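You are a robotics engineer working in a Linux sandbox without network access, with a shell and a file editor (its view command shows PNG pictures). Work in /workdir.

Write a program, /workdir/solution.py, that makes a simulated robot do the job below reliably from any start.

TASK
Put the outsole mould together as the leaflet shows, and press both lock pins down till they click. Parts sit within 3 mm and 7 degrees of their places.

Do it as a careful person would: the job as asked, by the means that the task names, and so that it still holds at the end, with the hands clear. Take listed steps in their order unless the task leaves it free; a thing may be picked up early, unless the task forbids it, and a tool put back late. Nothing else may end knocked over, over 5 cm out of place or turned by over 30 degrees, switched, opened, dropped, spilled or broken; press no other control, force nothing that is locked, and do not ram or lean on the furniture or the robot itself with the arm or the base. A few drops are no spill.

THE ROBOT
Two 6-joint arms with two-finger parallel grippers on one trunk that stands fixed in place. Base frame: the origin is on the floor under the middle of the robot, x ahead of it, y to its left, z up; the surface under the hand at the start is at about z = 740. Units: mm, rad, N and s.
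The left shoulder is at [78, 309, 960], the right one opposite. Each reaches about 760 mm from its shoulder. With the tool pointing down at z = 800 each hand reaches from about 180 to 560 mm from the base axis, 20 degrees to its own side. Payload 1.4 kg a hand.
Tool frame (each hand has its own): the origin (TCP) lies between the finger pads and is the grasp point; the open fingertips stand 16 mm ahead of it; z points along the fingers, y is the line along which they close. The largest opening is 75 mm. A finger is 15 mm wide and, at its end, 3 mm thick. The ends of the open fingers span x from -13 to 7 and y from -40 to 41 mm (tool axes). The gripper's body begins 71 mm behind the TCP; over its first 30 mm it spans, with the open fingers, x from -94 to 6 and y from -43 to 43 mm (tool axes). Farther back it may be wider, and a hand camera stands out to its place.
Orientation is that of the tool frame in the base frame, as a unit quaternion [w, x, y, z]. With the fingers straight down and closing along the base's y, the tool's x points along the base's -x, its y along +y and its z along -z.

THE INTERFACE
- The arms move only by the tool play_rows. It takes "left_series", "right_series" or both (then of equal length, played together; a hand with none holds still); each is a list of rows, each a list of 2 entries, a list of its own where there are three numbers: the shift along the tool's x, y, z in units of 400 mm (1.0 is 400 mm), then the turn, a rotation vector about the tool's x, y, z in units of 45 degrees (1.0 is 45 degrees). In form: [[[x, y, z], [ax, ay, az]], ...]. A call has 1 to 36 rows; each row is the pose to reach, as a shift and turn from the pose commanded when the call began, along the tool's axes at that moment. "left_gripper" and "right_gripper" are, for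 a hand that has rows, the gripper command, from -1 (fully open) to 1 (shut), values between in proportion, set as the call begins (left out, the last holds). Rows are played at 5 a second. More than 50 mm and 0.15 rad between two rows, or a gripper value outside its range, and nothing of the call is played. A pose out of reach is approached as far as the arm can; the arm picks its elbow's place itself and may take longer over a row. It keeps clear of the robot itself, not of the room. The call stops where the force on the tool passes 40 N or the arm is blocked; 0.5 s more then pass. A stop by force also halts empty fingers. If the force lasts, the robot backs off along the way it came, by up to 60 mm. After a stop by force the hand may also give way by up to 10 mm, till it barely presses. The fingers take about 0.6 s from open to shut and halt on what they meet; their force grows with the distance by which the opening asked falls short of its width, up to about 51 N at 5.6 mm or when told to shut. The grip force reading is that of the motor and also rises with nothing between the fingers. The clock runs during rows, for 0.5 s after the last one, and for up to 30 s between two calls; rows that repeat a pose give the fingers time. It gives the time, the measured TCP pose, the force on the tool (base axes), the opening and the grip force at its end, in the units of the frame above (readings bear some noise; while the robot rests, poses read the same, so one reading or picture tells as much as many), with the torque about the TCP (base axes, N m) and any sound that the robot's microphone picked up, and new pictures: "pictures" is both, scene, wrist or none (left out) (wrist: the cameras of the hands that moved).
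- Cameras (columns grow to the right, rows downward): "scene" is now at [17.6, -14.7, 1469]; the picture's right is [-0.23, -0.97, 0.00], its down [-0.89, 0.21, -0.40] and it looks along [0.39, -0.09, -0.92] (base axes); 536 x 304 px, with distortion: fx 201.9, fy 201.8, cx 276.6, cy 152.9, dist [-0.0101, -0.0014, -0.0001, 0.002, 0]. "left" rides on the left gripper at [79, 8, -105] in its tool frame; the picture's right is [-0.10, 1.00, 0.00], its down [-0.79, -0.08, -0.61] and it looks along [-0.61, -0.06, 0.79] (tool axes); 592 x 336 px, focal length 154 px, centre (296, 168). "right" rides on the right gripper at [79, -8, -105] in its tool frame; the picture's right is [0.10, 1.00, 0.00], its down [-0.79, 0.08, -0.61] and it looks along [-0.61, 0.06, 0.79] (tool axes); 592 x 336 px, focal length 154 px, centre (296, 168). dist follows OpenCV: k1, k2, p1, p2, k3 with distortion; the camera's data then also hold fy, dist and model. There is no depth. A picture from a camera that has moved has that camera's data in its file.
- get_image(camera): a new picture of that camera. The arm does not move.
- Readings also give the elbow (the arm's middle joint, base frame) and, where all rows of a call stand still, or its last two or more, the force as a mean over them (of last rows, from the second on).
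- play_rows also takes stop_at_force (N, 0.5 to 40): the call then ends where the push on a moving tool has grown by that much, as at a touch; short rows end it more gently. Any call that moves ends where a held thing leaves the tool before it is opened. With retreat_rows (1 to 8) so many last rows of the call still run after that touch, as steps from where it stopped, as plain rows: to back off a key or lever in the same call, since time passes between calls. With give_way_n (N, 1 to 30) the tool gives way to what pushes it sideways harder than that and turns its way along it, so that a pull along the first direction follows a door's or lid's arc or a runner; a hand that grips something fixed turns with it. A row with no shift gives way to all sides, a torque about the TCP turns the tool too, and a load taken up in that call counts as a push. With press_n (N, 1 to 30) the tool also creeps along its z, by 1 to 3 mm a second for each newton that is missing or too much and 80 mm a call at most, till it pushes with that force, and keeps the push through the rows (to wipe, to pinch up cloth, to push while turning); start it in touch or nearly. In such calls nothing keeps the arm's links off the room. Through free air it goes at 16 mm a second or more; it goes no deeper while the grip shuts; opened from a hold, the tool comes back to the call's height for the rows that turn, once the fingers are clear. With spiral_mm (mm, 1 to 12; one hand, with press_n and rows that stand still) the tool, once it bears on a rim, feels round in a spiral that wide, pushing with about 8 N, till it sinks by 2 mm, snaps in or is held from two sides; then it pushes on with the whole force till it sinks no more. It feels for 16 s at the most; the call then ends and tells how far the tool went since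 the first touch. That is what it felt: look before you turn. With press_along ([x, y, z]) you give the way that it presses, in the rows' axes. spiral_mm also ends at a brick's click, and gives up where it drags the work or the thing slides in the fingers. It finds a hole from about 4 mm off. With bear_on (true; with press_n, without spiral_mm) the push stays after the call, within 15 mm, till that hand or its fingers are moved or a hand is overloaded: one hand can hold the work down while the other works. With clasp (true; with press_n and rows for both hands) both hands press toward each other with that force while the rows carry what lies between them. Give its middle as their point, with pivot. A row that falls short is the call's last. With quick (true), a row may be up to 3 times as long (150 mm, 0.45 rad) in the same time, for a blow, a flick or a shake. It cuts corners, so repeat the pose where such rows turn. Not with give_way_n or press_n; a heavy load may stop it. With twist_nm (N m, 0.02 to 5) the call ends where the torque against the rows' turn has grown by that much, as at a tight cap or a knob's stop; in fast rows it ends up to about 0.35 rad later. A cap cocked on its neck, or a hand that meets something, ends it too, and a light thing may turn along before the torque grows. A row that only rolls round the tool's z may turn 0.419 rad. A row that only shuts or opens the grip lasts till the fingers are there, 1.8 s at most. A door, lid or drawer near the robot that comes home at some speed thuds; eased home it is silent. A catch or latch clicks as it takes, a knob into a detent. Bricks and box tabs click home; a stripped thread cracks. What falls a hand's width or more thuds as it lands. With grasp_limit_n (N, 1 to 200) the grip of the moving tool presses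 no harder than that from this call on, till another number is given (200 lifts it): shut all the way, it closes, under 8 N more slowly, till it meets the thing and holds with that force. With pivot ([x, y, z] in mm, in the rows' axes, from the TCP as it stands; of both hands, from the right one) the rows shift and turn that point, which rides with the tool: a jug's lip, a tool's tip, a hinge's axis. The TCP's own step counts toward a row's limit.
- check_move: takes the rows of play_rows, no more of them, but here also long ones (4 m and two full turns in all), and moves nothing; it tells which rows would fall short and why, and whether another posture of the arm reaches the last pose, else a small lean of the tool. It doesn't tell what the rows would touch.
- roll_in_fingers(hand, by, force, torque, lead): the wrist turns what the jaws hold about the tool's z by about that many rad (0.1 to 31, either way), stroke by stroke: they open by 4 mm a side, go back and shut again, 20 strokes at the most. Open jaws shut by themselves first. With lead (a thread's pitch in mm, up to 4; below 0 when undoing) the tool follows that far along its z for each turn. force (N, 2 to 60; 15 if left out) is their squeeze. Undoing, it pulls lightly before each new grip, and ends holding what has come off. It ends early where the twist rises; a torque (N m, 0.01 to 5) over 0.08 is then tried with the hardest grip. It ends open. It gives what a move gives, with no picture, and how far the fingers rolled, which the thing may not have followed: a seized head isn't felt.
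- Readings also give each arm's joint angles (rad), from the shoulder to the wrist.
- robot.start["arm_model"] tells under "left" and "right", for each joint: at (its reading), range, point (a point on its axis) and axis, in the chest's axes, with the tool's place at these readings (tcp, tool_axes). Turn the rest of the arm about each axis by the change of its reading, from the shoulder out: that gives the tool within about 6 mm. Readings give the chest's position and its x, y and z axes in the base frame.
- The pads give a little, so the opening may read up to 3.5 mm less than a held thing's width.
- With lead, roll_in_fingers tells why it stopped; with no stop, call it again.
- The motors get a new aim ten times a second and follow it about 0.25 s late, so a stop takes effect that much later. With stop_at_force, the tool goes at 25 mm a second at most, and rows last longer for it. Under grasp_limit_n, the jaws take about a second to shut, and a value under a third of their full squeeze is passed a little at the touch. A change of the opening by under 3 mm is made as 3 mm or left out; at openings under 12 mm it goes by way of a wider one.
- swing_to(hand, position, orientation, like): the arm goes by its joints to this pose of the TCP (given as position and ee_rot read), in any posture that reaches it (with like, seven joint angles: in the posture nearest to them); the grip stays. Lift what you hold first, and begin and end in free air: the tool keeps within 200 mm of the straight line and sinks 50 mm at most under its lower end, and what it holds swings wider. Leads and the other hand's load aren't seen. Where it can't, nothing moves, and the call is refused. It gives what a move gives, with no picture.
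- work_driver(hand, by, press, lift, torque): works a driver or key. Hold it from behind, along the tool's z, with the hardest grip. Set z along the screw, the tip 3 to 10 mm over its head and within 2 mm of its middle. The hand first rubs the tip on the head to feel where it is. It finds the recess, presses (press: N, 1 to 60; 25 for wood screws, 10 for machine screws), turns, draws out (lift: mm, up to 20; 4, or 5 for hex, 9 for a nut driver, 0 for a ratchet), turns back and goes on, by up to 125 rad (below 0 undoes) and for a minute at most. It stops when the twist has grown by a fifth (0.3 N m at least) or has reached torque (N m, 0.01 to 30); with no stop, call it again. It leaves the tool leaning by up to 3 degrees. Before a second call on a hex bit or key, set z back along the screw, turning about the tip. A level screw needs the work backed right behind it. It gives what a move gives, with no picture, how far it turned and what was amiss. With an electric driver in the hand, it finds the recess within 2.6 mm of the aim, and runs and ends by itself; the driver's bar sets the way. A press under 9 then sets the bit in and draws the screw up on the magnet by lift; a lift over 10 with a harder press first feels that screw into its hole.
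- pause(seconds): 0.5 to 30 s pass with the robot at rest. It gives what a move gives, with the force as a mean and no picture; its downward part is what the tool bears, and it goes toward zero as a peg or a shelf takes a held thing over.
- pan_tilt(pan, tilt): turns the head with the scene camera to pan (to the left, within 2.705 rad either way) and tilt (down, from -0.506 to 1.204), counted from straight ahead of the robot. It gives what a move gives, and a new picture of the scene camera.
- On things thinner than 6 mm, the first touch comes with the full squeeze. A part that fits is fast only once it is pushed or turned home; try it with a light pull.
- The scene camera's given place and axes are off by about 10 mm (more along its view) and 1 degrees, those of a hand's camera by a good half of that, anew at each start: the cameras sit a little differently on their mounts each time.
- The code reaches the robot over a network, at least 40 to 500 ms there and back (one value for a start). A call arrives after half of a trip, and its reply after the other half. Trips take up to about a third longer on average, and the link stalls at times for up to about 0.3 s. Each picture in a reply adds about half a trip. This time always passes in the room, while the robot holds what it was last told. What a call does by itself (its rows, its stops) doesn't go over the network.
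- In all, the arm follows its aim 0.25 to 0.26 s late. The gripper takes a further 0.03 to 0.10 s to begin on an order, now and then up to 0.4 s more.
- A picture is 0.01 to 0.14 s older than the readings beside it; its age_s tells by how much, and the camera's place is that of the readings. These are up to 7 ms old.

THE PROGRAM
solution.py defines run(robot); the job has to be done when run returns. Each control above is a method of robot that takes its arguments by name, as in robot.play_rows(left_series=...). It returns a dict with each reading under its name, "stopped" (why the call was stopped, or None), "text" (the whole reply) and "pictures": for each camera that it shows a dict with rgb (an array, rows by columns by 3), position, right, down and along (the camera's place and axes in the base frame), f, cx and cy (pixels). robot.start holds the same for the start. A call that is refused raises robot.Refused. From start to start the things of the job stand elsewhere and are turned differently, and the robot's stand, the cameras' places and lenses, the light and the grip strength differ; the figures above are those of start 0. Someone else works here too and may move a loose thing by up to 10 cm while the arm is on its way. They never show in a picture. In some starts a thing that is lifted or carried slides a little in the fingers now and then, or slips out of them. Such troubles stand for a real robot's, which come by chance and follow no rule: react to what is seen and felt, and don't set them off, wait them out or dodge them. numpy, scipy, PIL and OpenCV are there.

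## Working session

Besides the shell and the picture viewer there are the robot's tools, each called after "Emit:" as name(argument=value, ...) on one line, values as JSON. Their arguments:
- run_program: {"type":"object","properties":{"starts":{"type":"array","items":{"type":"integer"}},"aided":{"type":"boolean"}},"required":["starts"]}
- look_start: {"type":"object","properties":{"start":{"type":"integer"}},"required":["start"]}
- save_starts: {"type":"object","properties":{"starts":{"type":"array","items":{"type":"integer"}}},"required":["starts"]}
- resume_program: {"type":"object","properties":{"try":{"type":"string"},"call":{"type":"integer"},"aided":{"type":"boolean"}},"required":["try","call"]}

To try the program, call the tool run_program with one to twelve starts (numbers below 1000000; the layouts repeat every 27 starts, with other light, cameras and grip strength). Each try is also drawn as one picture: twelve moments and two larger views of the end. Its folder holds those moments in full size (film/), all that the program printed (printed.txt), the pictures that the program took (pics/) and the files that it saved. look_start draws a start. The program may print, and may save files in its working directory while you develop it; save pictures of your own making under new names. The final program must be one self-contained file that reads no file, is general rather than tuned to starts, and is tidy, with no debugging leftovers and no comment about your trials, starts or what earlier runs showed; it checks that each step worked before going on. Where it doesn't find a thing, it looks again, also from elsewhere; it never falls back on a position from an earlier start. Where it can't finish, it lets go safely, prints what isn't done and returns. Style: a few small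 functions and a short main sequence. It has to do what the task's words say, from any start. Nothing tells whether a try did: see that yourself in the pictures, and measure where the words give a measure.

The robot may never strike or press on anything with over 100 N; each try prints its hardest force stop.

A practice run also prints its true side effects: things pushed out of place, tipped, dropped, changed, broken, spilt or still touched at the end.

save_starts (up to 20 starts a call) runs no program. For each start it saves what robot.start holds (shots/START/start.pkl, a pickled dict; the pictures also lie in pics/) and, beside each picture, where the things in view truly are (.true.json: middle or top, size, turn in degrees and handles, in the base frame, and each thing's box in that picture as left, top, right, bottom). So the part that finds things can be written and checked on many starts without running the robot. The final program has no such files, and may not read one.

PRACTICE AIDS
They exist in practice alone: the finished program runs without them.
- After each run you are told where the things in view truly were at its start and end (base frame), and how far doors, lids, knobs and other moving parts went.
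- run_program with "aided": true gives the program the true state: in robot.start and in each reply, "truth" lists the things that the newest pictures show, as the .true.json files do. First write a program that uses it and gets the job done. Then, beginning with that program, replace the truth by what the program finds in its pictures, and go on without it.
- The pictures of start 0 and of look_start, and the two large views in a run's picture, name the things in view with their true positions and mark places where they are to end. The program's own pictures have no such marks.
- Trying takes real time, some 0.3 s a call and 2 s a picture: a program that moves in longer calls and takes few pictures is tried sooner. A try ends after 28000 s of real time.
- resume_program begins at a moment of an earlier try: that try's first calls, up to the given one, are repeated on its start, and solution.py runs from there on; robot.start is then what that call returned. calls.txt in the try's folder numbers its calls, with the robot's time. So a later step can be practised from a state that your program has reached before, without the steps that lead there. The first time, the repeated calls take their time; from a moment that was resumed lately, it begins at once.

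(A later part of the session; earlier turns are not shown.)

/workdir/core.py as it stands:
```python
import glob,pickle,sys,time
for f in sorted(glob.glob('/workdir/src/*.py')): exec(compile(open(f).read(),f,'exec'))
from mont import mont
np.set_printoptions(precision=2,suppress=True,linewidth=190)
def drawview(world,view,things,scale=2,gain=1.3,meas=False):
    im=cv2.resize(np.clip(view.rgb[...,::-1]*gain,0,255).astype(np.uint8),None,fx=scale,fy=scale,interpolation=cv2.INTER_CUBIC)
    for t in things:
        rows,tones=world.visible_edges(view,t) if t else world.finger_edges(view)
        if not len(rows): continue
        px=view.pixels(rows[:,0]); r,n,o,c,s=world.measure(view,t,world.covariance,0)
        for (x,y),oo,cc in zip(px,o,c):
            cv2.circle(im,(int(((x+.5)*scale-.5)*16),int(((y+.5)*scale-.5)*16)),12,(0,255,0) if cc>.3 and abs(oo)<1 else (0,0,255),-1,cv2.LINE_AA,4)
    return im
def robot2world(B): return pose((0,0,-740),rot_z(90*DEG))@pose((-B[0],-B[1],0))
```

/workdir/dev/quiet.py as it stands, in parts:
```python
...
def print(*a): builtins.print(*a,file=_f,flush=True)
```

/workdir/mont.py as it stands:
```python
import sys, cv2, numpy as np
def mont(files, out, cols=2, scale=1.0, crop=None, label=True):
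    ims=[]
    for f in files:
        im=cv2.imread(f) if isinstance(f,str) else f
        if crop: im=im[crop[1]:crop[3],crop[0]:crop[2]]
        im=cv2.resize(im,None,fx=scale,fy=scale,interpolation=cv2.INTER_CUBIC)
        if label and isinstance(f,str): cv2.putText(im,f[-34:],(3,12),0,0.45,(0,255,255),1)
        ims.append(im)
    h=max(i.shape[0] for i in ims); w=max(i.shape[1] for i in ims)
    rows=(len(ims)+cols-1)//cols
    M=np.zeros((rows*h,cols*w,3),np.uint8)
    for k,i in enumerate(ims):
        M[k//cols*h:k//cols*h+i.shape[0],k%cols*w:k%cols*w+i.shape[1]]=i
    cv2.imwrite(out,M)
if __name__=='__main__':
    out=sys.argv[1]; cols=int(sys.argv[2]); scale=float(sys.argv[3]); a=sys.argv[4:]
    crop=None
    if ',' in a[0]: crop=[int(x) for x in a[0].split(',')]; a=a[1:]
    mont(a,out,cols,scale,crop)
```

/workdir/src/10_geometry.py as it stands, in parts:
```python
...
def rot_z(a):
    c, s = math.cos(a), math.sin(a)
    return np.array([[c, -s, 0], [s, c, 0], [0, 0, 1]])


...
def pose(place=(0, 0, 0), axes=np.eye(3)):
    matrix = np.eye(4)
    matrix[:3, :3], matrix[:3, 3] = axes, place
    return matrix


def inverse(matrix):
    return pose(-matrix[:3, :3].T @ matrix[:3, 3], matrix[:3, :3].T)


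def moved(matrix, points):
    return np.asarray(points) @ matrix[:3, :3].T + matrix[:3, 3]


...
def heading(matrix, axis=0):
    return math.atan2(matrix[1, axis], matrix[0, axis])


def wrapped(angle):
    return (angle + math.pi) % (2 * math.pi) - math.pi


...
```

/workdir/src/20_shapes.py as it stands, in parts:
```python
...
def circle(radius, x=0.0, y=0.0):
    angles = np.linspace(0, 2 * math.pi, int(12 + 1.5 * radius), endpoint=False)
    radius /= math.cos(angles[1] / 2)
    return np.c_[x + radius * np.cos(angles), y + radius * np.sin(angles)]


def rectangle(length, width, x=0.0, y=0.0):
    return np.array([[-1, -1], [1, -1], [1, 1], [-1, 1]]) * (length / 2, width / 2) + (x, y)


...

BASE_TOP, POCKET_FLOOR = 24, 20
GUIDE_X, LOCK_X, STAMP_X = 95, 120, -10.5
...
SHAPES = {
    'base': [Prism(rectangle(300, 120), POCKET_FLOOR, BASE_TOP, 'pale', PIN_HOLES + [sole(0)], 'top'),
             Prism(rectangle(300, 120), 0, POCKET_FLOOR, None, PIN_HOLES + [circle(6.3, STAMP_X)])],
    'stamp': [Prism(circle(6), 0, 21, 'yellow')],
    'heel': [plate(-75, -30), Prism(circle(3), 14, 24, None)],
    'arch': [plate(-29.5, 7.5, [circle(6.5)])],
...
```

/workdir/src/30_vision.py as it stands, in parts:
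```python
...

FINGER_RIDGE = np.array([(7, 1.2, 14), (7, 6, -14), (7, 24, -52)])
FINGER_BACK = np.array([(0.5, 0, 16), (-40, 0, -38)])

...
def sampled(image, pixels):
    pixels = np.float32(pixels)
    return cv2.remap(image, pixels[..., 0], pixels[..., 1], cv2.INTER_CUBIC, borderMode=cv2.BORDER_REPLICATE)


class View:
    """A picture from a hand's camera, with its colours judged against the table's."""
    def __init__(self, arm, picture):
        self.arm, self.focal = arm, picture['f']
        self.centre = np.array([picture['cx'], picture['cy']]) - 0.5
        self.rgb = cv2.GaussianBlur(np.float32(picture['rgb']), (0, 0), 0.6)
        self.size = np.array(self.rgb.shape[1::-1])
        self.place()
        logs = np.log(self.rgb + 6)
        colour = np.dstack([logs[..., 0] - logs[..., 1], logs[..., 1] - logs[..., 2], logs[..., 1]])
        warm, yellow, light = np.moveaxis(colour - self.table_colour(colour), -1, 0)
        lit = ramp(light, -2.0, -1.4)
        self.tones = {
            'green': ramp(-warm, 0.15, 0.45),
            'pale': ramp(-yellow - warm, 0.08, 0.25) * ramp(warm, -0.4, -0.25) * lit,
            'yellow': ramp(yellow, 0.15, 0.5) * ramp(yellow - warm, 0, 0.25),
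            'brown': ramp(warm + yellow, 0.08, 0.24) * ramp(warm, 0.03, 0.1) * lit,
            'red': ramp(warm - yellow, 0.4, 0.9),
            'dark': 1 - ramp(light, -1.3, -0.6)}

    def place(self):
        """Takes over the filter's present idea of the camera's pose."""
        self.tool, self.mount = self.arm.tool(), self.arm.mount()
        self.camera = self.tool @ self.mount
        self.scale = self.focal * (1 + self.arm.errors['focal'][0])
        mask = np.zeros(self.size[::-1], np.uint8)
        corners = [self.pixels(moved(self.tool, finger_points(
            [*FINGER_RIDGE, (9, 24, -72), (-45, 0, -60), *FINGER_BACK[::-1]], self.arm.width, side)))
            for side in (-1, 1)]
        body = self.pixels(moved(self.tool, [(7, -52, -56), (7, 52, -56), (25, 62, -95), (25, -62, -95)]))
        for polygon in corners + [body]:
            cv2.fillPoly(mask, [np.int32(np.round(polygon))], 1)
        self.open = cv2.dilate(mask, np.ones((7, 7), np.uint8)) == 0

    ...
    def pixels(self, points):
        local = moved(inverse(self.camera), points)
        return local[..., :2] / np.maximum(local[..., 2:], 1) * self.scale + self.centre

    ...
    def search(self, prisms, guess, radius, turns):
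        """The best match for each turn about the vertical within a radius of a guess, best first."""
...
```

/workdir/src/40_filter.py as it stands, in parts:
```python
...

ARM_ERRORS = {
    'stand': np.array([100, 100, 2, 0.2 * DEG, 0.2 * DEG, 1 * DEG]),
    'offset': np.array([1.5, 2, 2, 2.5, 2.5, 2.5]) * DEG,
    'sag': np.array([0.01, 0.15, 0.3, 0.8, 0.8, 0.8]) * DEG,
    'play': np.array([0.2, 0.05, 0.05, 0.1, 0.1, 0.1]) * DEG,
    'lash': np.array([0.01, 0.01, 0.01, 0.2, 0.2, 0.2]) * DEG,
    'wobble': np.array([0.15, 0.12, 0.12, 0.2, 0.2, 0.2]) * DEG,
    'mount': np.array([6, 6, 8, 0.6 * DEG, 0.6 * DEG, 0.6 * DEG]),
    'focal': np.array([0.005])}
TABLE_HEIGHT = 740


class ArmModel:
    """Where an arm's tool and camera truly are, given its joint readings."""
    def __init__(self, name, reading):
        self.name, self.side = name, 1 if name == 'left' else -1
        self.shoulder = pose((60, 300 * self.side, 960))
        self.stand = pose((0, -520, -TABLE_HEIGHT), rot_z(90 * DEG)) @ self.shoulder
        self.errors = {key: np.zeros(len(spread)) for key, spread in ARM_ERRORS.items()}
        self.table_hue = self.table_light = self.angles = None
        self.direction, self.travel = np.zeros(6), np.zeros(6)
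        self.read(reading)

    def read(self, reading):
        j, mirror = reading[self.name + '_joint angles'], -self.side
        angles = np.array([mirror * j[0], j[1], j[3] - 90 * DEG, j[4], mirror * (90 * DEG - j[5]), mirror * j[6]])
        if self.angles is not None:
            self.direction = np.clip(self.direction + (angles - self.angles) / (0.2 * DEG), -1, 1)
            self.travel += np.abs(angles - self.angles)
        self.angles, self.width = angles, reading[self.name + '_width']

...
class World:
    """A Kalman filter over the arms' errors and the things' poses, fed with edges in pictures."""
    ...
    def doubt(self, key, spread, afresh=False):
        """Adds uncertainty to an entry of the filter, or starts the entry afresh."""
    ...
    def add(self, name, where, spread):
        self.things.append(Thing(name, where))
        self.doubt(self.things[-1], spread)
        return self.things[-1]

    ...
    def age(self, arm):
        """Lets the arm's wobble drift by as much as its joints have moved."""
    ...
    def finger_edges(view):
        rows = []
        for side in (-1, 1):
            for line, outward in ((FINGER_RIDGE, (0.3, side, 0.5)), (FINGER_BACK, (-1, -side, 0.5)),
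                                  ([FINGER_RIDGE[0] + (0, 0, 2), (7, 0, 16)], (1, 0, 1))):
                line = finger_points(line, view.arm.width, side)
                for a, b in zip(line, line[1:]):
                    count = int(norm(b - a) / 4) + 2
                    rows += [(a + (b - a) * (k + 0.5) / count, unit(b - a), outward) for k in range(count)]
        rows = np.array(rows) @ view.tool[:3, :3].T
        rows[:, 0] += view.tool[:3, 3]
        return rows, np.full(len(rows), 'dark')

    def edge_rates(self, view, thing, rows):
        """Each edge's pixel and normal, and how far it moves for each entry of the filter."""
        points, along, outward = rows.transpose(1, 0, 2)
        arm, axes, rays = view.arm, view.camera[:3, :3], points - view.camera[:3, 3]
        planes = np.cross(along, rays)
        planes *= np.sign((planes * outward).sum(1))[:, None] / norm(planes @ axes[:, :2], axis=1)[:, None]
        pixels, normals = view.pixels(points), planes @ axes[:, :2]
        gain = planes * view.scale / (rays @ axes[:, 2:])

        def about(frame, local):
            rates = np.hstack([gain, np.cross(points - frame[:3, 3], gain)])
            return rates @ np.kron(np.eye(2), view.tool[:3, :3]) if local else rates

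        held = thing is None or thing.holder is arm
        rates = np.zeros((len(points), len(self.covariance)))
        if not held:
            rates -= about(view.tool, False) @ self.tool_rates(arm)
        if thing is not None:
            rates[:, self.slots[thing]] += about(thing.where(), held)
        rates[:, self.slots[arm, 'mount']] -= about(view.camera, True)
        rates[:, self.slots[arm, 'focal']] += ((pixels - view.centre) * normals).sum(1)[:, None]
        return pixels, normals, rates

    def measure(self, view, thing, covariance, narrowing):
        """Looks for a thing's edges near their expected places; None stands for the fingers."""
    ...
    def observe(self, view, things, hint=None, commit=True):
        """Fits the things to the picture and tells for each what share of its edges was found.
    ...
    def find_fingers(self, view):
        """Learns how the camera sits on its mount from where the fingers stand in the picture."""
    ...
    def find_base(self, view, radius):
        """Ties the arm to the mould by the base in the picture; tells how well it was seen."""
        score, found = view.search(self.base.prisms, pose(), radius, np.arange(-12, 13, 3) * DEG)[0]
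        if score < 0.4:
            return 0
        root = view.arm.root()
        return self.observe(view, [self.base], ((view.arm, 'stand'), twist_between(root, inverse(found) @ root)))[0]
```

```bash
cd /workdir; python3 - <<'E'
p='src/30_vision.py'; s=open(p).read()
s=s.replace('''FINGER_RIDGE = np.array([(7, 1.2, 14), (7, 6, -14), (7, 24, -52)])
FINGER_BACK = np.array([(0.5, 0, 16), (-40, 0, -38)])''','''FINGER_RIDGE = np.array([(6.9, 3.05, 14), (7, 7.4, -11), (7.3, 23.7, -50)])
FINGER_BACK = np.array([(-12.8, 0.92, 13), (-42.6, 0.92, -34)])
FINGER_END = np.array([(6.9, 0.9, 16.1), (6.9, 1.8, 16.1)])''')
s=s.replace("[*FINGER_RIDGE, (9, 24, -72), (-45, 0, -60), *FINGER_BACK[::-1]]","[*FINGER_END, *FINGER_RIDGE, (9, 24, -72), (-55, 0, -56), *FINGER_BACK[::-1]]")
s=s.replace("        self.scale = self.focal * (1 + self.arm.errors['focal'][0])\n","").replace("self.scale","self.focal").replace("np.ones((7, 7), np.uint8)) == 0","np.ones((5, 5), np.uint8)) == 0")
open(p,'w').write(s)
p='src/40_filter.py'; s=open(p).read()
s=s.replace('''            for line, outward in ((FINGER_RIDGE, (0.3, side, 0.5)), (FINGER_BACK, (-1, -side, 0.5)),
                                  ([FINGER_RIDGE[0] + (0, 0, 2), (7, 0, 16)], (1, 0, 1))):''','''            for line, outward in ((FINGER_RIDGE, (0.3, side, 0.5)), (FINGER_BACK, (-1, -side, 0.5)),
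                                  (FINGER_END, (1, 0, 1))):''').replace("count = int(norm(b - a) / 4) + 2","count = int(norm(b - a) / 6) + 3")
s=s.replace("        rates[:, self.slots[arm, 'focal']] += ((pixels - view.centre) * normals).sum(1)[:, None]\n","").replace("view.scale","view.focal")
a=s.index("ARM_ERRORS = {"); b=s.index("TABLE_HEIGHT")
s=s[:a]+'''ARM_ERRORS = {
    'stand': np.array([100, 100, 1.5, 0.15 * DEG, 0.15 * DEG, 1 * DEG]),
    'offset': np.array([1.5, 2, 2, 2.5, 2.5, 2.5]) * DEG,
    'sag': np.array([0, 0.08, 0.15, 0.4, 0.4, 0.4]) * DEG,
    'play': np.array([0.05, 0.03, 0.03, 0.05, 0.05, 0.05]) * DEG,
    'lash': np.array([0, 0, 0, 0.08, 0.08, 0.08]) * DEG,
    'wobble': np.array([0.1, 0.08, 0.08, 0.15, 0.15, 0.15]) * DEG,
    'mount': np.array([6, 6, 8, 0.5 * DEG, 0.5 * DEG, 0.5 * DEG])}
USUAL_ERRORS = {
    'sag': np.array([0, 0.02, 0.04, 0.35, 0.45, 0.3]) * DEG,
    'play': np.array([-0.15, -0.02, 0, -0.03, -0.04, -0.03]) * DEG,
    'lash': np.array([0, 0, 0, 0.09, 0.08, 0.08]) * DEG}
'''+s[b:]
s=s.replace("{key: np.zeros(len(spread)) for key, spread in ARM_ERRORS.items()}","{key: np.zeros(6) + USUAL_ERRORS.get(key, 0) for key in ARM_ERRORS}")
open(p,'w').write(s)
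E
cat > t6.py <<'E'
from core import *
import json
NAMES={'heel tread plate':'heel','arch tread plate':'arch','ball tread plate':'ball','toe tread plate':'toe','size stamp':'stamp','heel filler':'filler','mould frame':'frame','mould lid':'lid','guide pin':'guide pin','air vent':'vent','pouring bush':'bush','lock pin':'lock pin'}
def basecal(s,h,run='010'):
    L=pickle.load(open(f'runs/{run}_start{s}/log.pkl','rb')); B=L[-1].get('B',(450,0))
    a=ArmModel(h,L[0]); a.stand=robot2world(B)@a.shoulder; W=World([a]); W.doubt((a,'stand'),np.array([3,3,2,.003,.003,.003]),True); V=[]
    for o in L[1:]:
        if o.get('hand')!=h: continue
        a.read(o)
        if o.get('pictures'): V.append((o,a.direction.copy()))
    order=V[2:4]+V[4:]+V[:2] if run=='010' else V; good=0; G=[]
    for n,(o,d) in enumerate(order):
        a.read(o); a.direction=d; W.age(a); v=View(a,o['pictures'][h])
        if n==0: W.find_fingers(v)
        elif n<8: W.observe(v,[None])
        g=W.find_base(v,50) if good<3 else W.observe(v,[W.base])[0]
        good+=g>.6; G.append(g)
    return W,a,V,B,L
def view_of(W,a,od):
    o,d=od; a.read(o); a.direction=d; W.age(a); return View(a,o['pictures'][a.name])
def ortho(v,M,z,w,h,res):
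    u,t=np.meshgrid((np.arange(int(w*res))+.5)/res-w/2,-((np.arange(int(h*res))+.5)/res-h/2))
    P=moved(M,np.stack([u,t,np.full_like(u,z)],-1)); return np.clip(sampled(v.rgb,v.pixels(P))[...,::-1]*150/np.exp(v.arm.table_light),0,255).astype(np.uint8)
def overlay(im,loops,res):
    h,w=im.shape[:2]
    for lp in loops:
        for x,y in lp: cv2.circle(im,(int((x*res+w/2-.5)*16),int((h/2-y*res-.5)*16)),16,(0,0,255),-1,cv2.LINE_AA,4)
    return im
def truth(L,B):
    T={}
    for o in L:
        for t in o.get('truth') or []:
            if t['name'] in NAMES: T[(t['name'],tuple(np.round(np.array(t['centre'][:2])/15)) if t['name'] in('guide pin','air vent','lock pin') else 0)]=t
    return [(NAMES[t['name']],robot2world(B)@pose([*t['centre'][:2],t['foot_top_z'][0]],rot_z(t['yaw']*DEG)),t) for t in T.values()]
if __name__=='__main__':
    ims={k:[] for k in('heel','arch','ball','toe')}
    for s in (0,3,8,10,13):
        W,a,V,B,L=basecal(s,'right')
        for n,M,t in truth(L,B):
            if n not in ims: continue
            for od in V:
                if od[0]['tag']==t['name']:
                    v=view_of(W,a,od); W.observe(v,[W.base])
                    r=v.search(SHAPES[n],pose(M[:3,3]),15,np.arange(0,360,6)*DEG)
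                    th=W.add(n,r[0][1],np.array([2,2,.01,0,0,.1])); g=W.observe(v,[th]); 
                    other=max(x[0] for x in r if abs(wrapped(heading(x[1])-heading(r[0][1])))>.6)
                    print(s,n,round(r[0][0],2),round(other,2),np.round(g,2),(inverse(M)@th.pose)[:3,3],round(wrapped(heading(th.pose)-heading(M))/DEG,1))
                    p=SHAPES[n][0]; ims[n].append(overlay(ortho(v,th.pose,14,62,72,6),[p.outline]+p.holes,6))
    mont([i for k in ims for i in (ims[k]+[ims[k][0]*0]*5)[:5]],'v/a.png',5)
E
python3 t6.py
```

```text
0 heel 0.58 0.57 [0.77] [11.89 -2.03 -0.  ] 0.3
0 arch 0.64 0.55 [0.58] [  0.78 -12.58   0.  ] -0.6
0 ball 0.63 0.61 [0.49] [ 9.71  5.68 -0.  ] -0.1
0 toe 0.58 0.51 [0.69] [  4.61 -10.    -0.  ] -0.5
3 heel 0.73 0.63 [0.92] [-13.86   1.02   0.  ] -0.1
3 arch 0.63 0.61 [0.72] [ 2.13 10.75 -0.  ] 1.1
3 ball 0.62 0.59 [0.7] [  0.56 -11.51  -0.  ] 0.2
3 toe 0.55 0.46 [0.8] [-4.02 13.87 -0.  ] 1.6
8 heel 0.61 0.53 [0.79] [-7.92  7.74 -0.  ] 0.2
8 arch 0.64 0.53 [0.58] [ -0.65 -12.11  -0.  ] -0.7
8 toe 0.7 0.45 [0.9] [ 8.49 -6.22 -0.  ] 0.6
10 heel 0.57 0.52 [0.49] [-5.38 -9.32 -0.  ] 1.7
10 arch 0.65 0.54 [0.43] [ -0.84 -11.75   0.  ] -0.5
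10 ball 0.53 0.51 [0.49] [ 7.42  8.22 -0.  ] -0.1
10 toe 0.54 0.49 [0.28] [ 4.43 -9.73  0.  ] -0.6
13 heel 0.56 0.51 [0.56] [  1.47 -11.31  -0.  ] -1.6
13 arch 0.59 0.51 [0.6] [ -5.69 -11.54   0.  ] -0.2
13 ball 0.54 0.51 [0.62] [ -3.9  -10.55  -0.  ] -0.3
13 toe 0.6 0.41 [0.73] [ 9.54  1.11 -0.  ] 0.3
```

View /workdir/v/a.png

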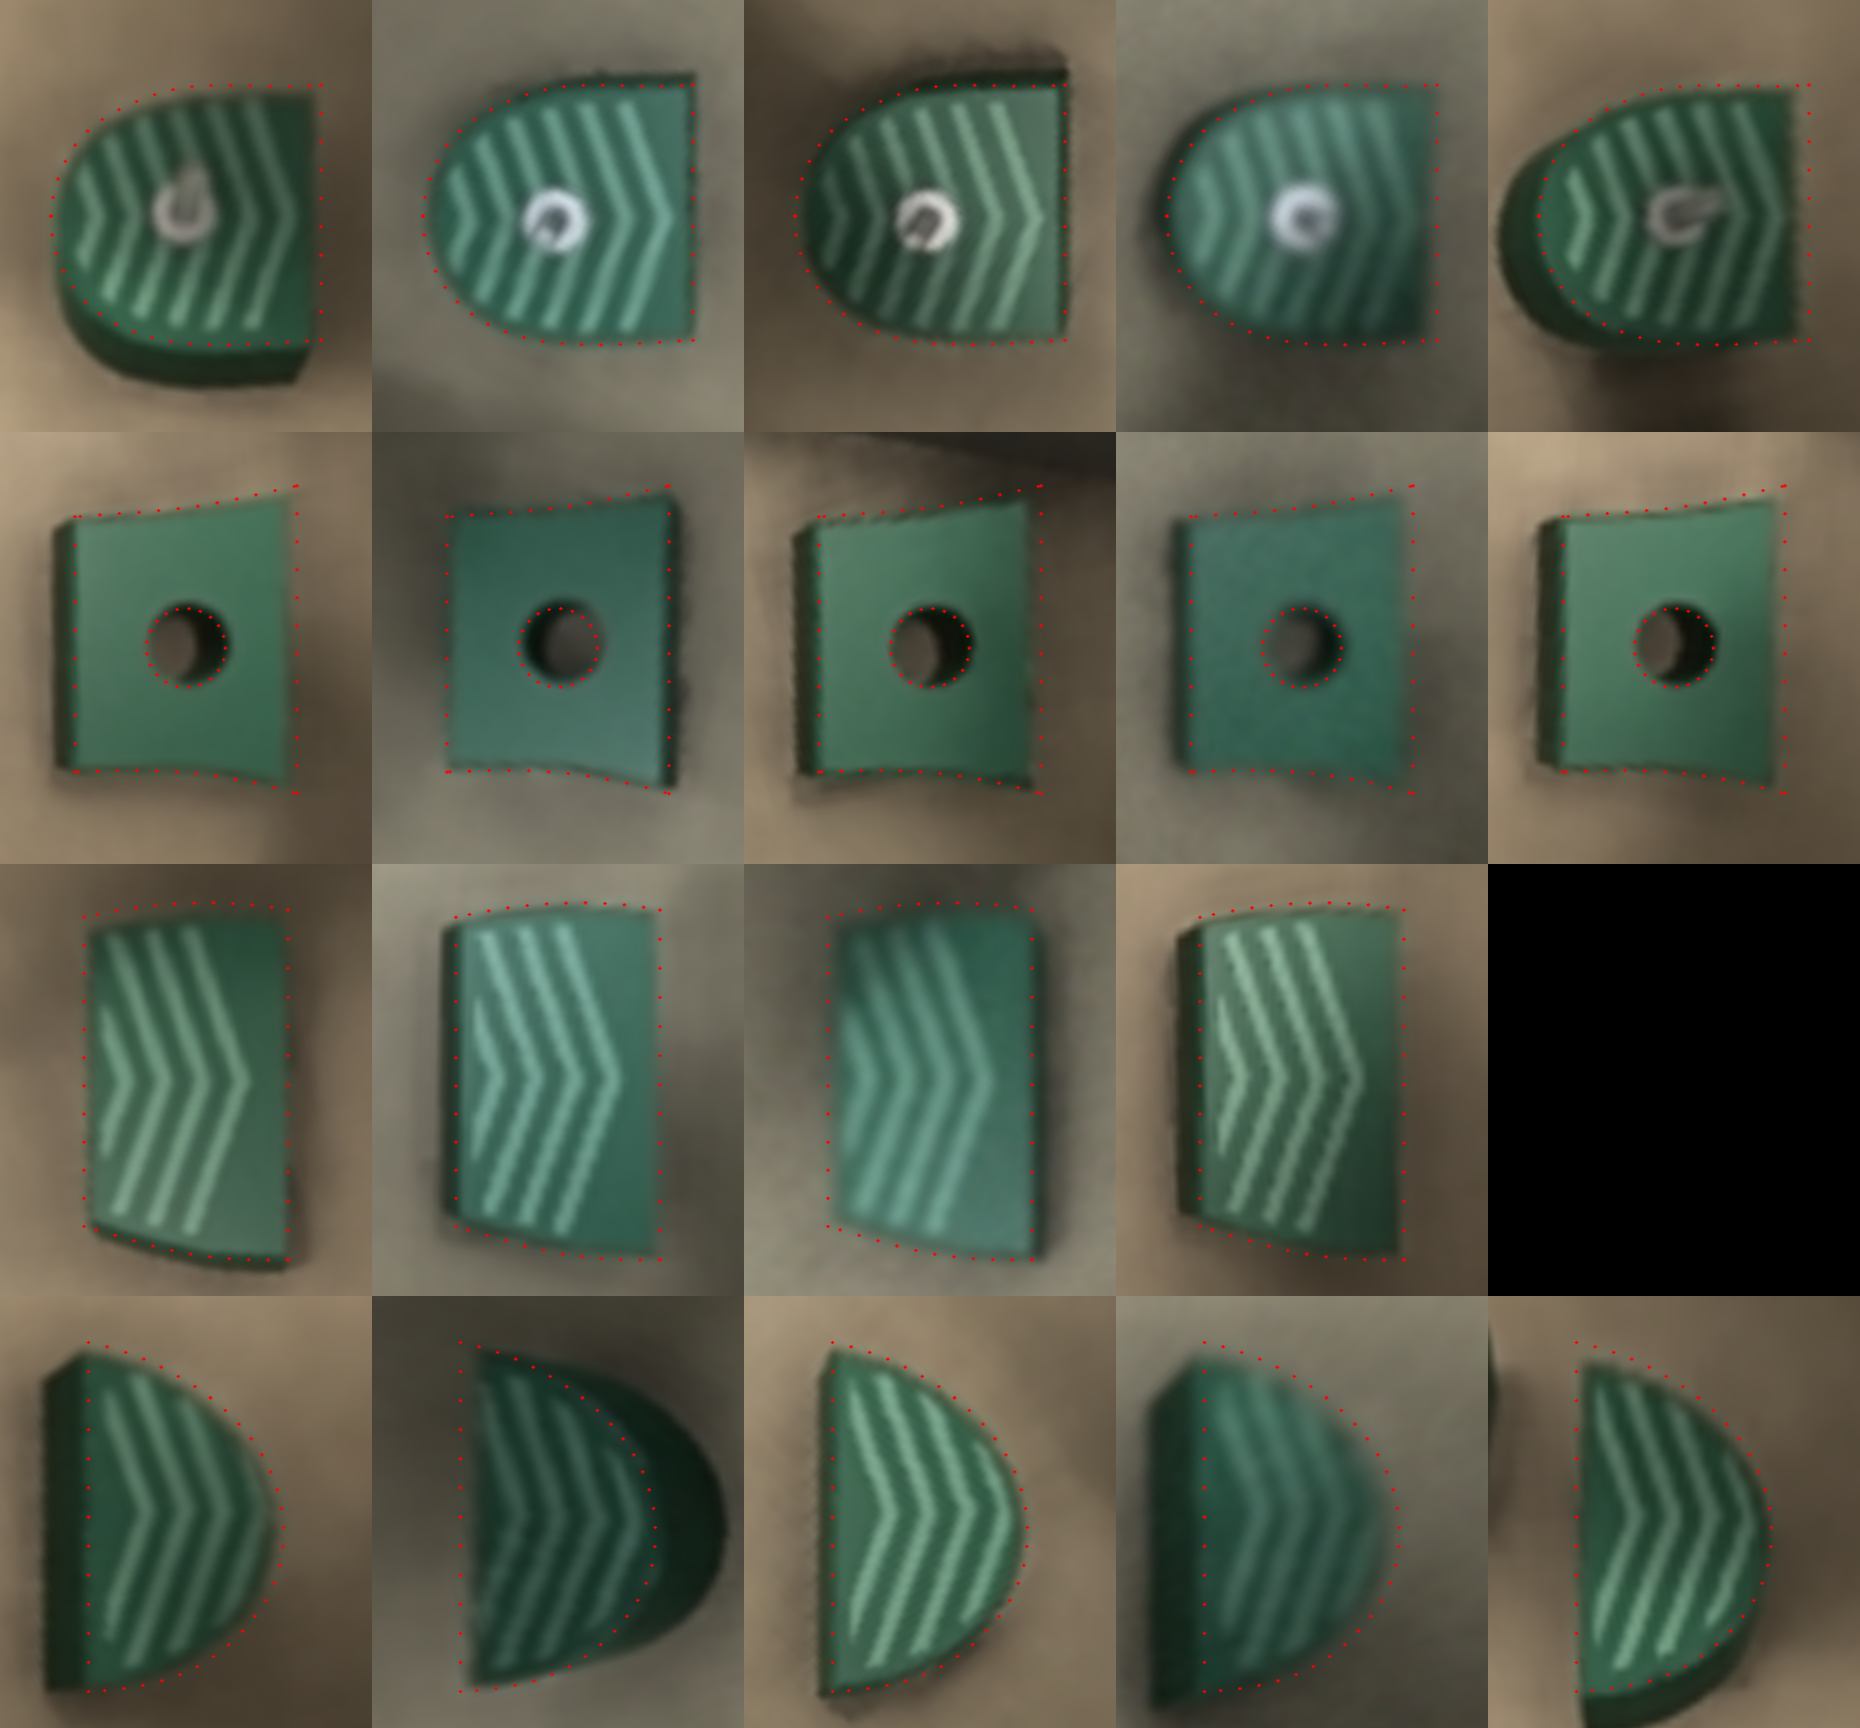

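```bash
cd /workdir; sed -i 's/pose((-B\[0\],-B\[1\],0))/pose((-B[0],-B[1]-12,0))/' core.py; cat > t7.py <<'E'
from t6 import *
T=[(NAMES[t['name']],t) for c in('scene','left','right') for t in json.load(open(f'shots/7/pics/000_{c}.true.json'))['things'] if t['name'] in NAMES]
T={n:robot2world((450,0))@pose([*t['centre'][:2],740],rot_z(t['yaw']*DEG)) for n,t in T}
T['frame']=robot2world((450,0))@pose([295,-6,740],rot_z(63*DEG))
W,a,V,B,L=basecal(7,'right','006'); print(a.errors['stand'])
ims=[]
for n in ('heel','arch','ball','toe','stamp','filler','frame'):
    th=None; vs=[]
    for od in [x for x in V if x[0]['tag']==n][::-1]:
        v=view_of(W,a,od); W.observe(v,[W.base])
        if th is None:
            r=v.search(SHAPES[n],T[n],30,[0]); th=W.add(n,r[0][1],np.array([3,3,4,0,0,.05]))
        g=W.observe(v,[th,W.base]); rates,nn,off,cl,sp=W.measure(v,th,W.covariance,0)
        print(n,np.round(g,2),(inverse(T[n])@th.pose)[:3,3],'dil',np.round(np.median(off[cl>.3]),2)); vs.append(v)
    if n in('stamp','filler'):
        for v in vs:
            im=drawview(W,v,[th],8); u=(v.pixels(th.pose[:3,3]+[0,0,8])*8).astype(int); ims.append(im[max(u[1]-180,0):u[1]+180,u[0]-180:u[0]+180])
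    if n=='frame': fr=[overlay(ortho(v,th.pose,22,290,90,6),[SHAPES[n][0].outline]+SHAPES[n][0].holes,6) for v in vs[:1]+vs[2:4]]
mont(ims,'v/a.png',5); mont(fr,'v/b.png',1)
E
python3 t7.py
```

```text
[-2.38 -1.91 -2.55  0.01 -0.    0.  ]
heel [0.75 0.  ] [ 2.12 -2.26 -1.58] dil -0.27
heel [0.82 0.  ] [ 2.72 -2.36 -1.66] dil -0.43
heel [0.85 0.  ] [ 2.74 -2.36 -2.13] dil -0.37
arch [0.8  0.74] [ 3.22 -3.56 -1.38] dil -0.15
arch [0.87 0.  ] [ 3.57 -3.53 -2.57] dil -0.01
arch [0.73 0.95] [ 3.2  -3.25 -2.38] dil 0.03
arch [0.61 0.81] [ 3.37 -3.18 -2.96] dil -0.6
arch [0.56 0.71] [ 3.33 -3.14 -3.  ] dil -0.38
ball [0.6  0.93] [-1.33 -2.94 -5.35] dil -0.31
ball [0.84 0.93] [-1.14 -2.69 -4.84] dil 0.13
ball [0.79 0.86] [-0.88 -2.36 -4.37] dil -0.23
ball [0.7  0.86] [-0.79 -2.42 -4.17] dil -0.64
ball [0.7  0.78] [-0.82 -2.42 -4.25] dil -0.26
toe [0.92 0.81] [-1.09 -1.47 -2.31] dil -0.11
toe [0.99 0.  ] [-1.23 -1.61 -2.59] dil 0.06
toe [0.76 0.  ] [-1.13 -1.64 -2.51] dil -0.2
toe [0.82 0.88] [-1.13 -1.72 -2.74] dil -0.75
toe [0.89 0.79] [-1.13 -1.76 -2.76] dil -0.02
stamp [0.75 0.79] [-1.86 -1.18 -1.76] dil -0.55
stamp [0.71 0.81] [-2.6  -1.88 -4.59] dil -0.75
stamp [0.53 0.95] [-2.65 -1.83 -5.07] dil -0.68
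stamp [0.32 0.79] [-2.62 -1.84 -4.62] dil -0.95
stamp [0.5  0.78] [-2.63 -1.78 -4.7 ] dil -0.8
filler [0.77 0.71] [ 3.57  1.24 -6.83] dil 0.22
filler [0.65 0.86] [ 3.37  0.83 -6.56] dil 0.1
filler [0.75 0.91] [ 3.23  0.73 -7.03] dil 0.11
filler [0.8  0.73] [ 3.15  0.75 -5.34] dil 0.15
filler [0.83 0.73] [ 3.05  0.78 -5.57] dil 0.12
frame [0.93 0.8 ] [ 3.07 -0.26 -4.4 ] dil -0.23
frame [0.87 0.95] [ 2.76 -0.12 -4.08] dil -0.36
frame [0.03 0.36] [ 2.74 -0.06 -4.02] dil 0.04
frame [0.08 0.75] [ 2.75 -0.06 -4.03] dil -0.04
frame [0.05 0.59] [ 2.76 -0.09 -4.03] dil 0.51
```

View /workdir/v/a.png

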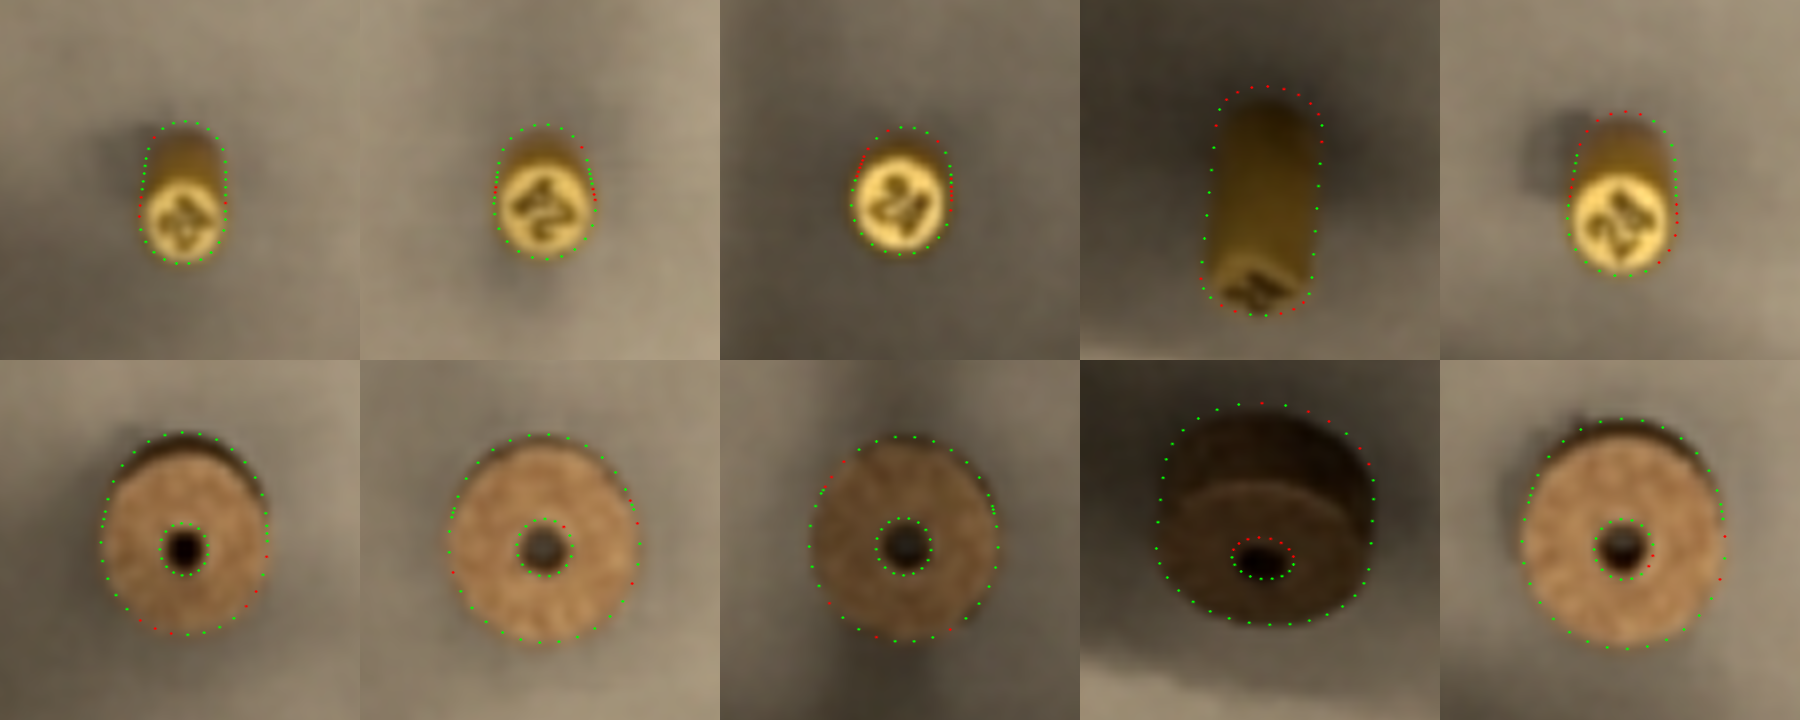

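View /workdir/v/b.png

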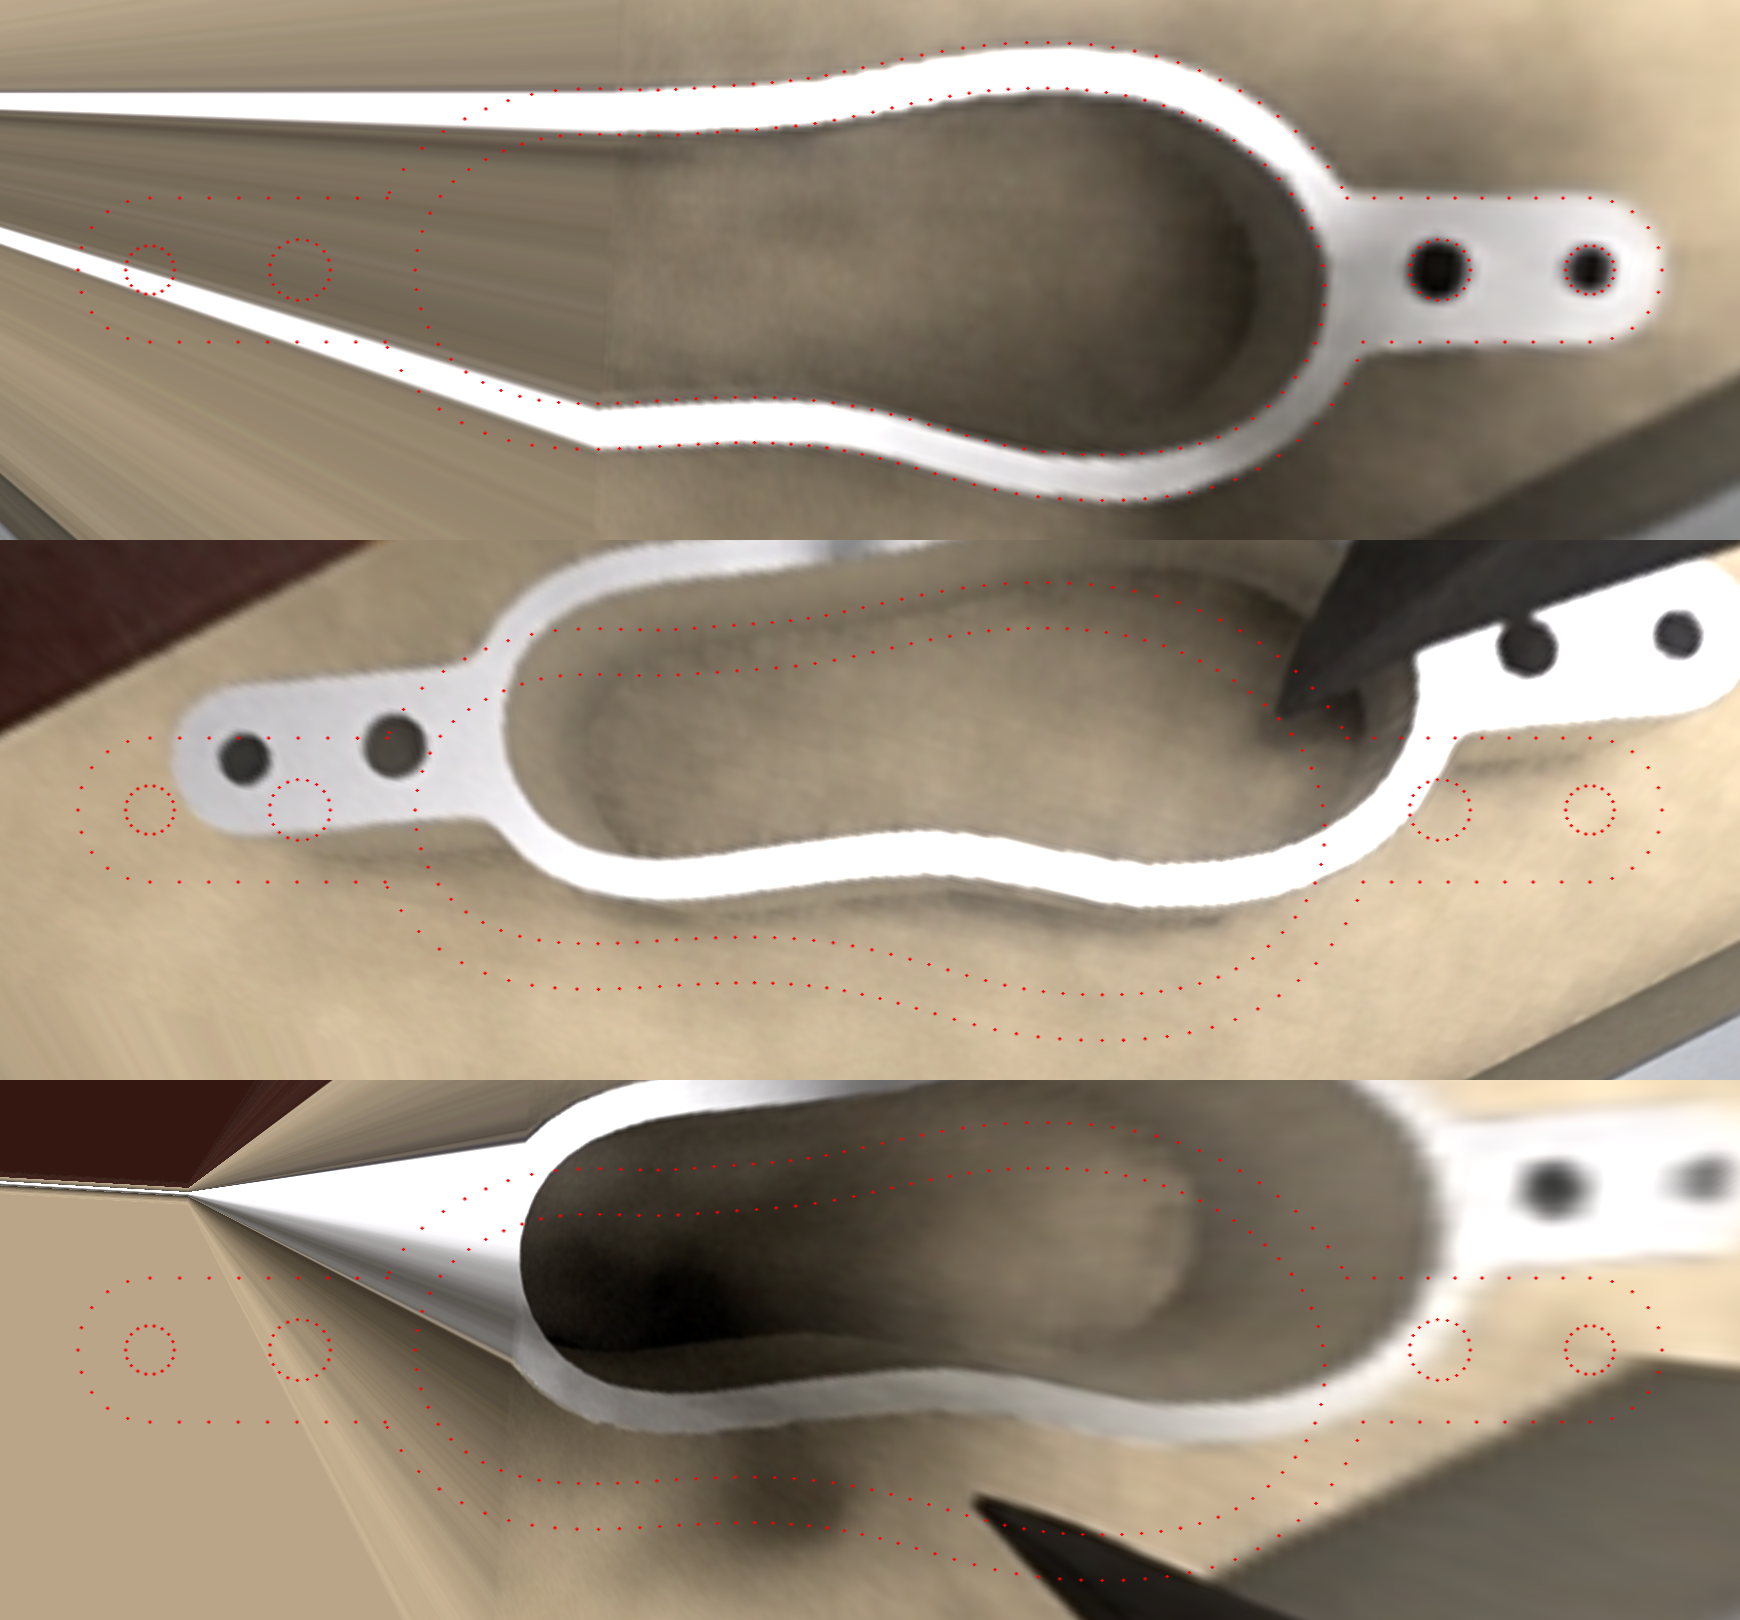

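```bash
cd /workdir; sed -i 's/BASE_TOP, POCKET_FLOOR = 24, 20/BASE_TOP, POCKET_FLOOR = 28, 24/' src/20_shapes.py; python3 t7.py | awk 'NR==1||NR%5==4'; cat > t8.py <<'E'
from t6 import *
W,a,V,B,L=basecal(7,'left','006'); print(a.errors['stand'])
T=robot2world((450,0))@pose([375,240,740],rot_z(2*DEG)); th=None; vs=[]
for od in [x for x in V if x[0]['tag']=='lid'][::-1]:
    v=view_of(W,a,od); W.observe(v,[W.base])
    if th is None: r=v.search(SHAPES['lid'],T,30,[0]); th=W.add('lid',r[0][1],np.array([3,3,2,0,0,.05]))
    g=W.observe(v,[th,W.base]); print(np.round(g,2),(inverse(T)@th.pose)[:3,3]); vs.append(v)
S=SHAPES['lid']
ims=[overlay(ortho(v,th.pose,8,290,80,6),[S[0].outline]+S[0].holes,6) for v in vs[1:3]]+[overlay(ortho(v,th.pose,30,290,40,6),[S[1].outline],6) for v in vs[1:3]]
cv2.imwrite('v/a.png',np.vstack(ims))
T=robot2world((450,0))@pose([393,335,740]); ims=[]
for od in [x for x in V if x[0]['tag'] in('rack','rack2')]:
    v=view_of(W,a,od); W.observe(v,[th,W.base]); ims.append(overlay(ortho(v,T,34,310,60,6),[rectangle(290,30),[(x-393,0) for x in(269,303,343,477,517)]],6))
cv2.imwrite('v/b.png',np.vstack([ims[k] for k in(2,3,4,7,9)]))
E
python3 t8.py
```

```text
[-2.49 -1.74 -0.04  0.01 -0.    0.  ]
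heel [0.89 0.  ] [ 4.33 -2.91  0.67] dil -0.15
arch [0.58 0.71] [ 4.03 -3.69 -0.11] dil -0.06
ball [0.71 0.78] [-0.81 -2.61 -0.62] dil -0.26
toe [0.88 0.8 ] [-1.09 -1.96  0.84] dil 0.03
stamp [0.5  0.78] [-2.66 -1.92 -0.9 ] dil -0.74
filler [0.83 0.73] [ 3.2   0.87 -1.95] dil 0.13
frame [0.06 0.6 ] [ 2.95 -0.1  -0.23] dil 0.5
[-1.08 -6.73  1.99  0.01  0.   -0.  ]
[0.89 0.78] [ 2.99  3.07 -0.75]
[0.88 0.59] [ 2.46  3.08 -0.42]
[0.87 0.83] [ 2.58  3.45 -0.34]
[0.72 0.7 ] [ 2.62  3.39 -0.2 ]
[0.86 0.75] [ 2.67  3.38 -0.25]
```

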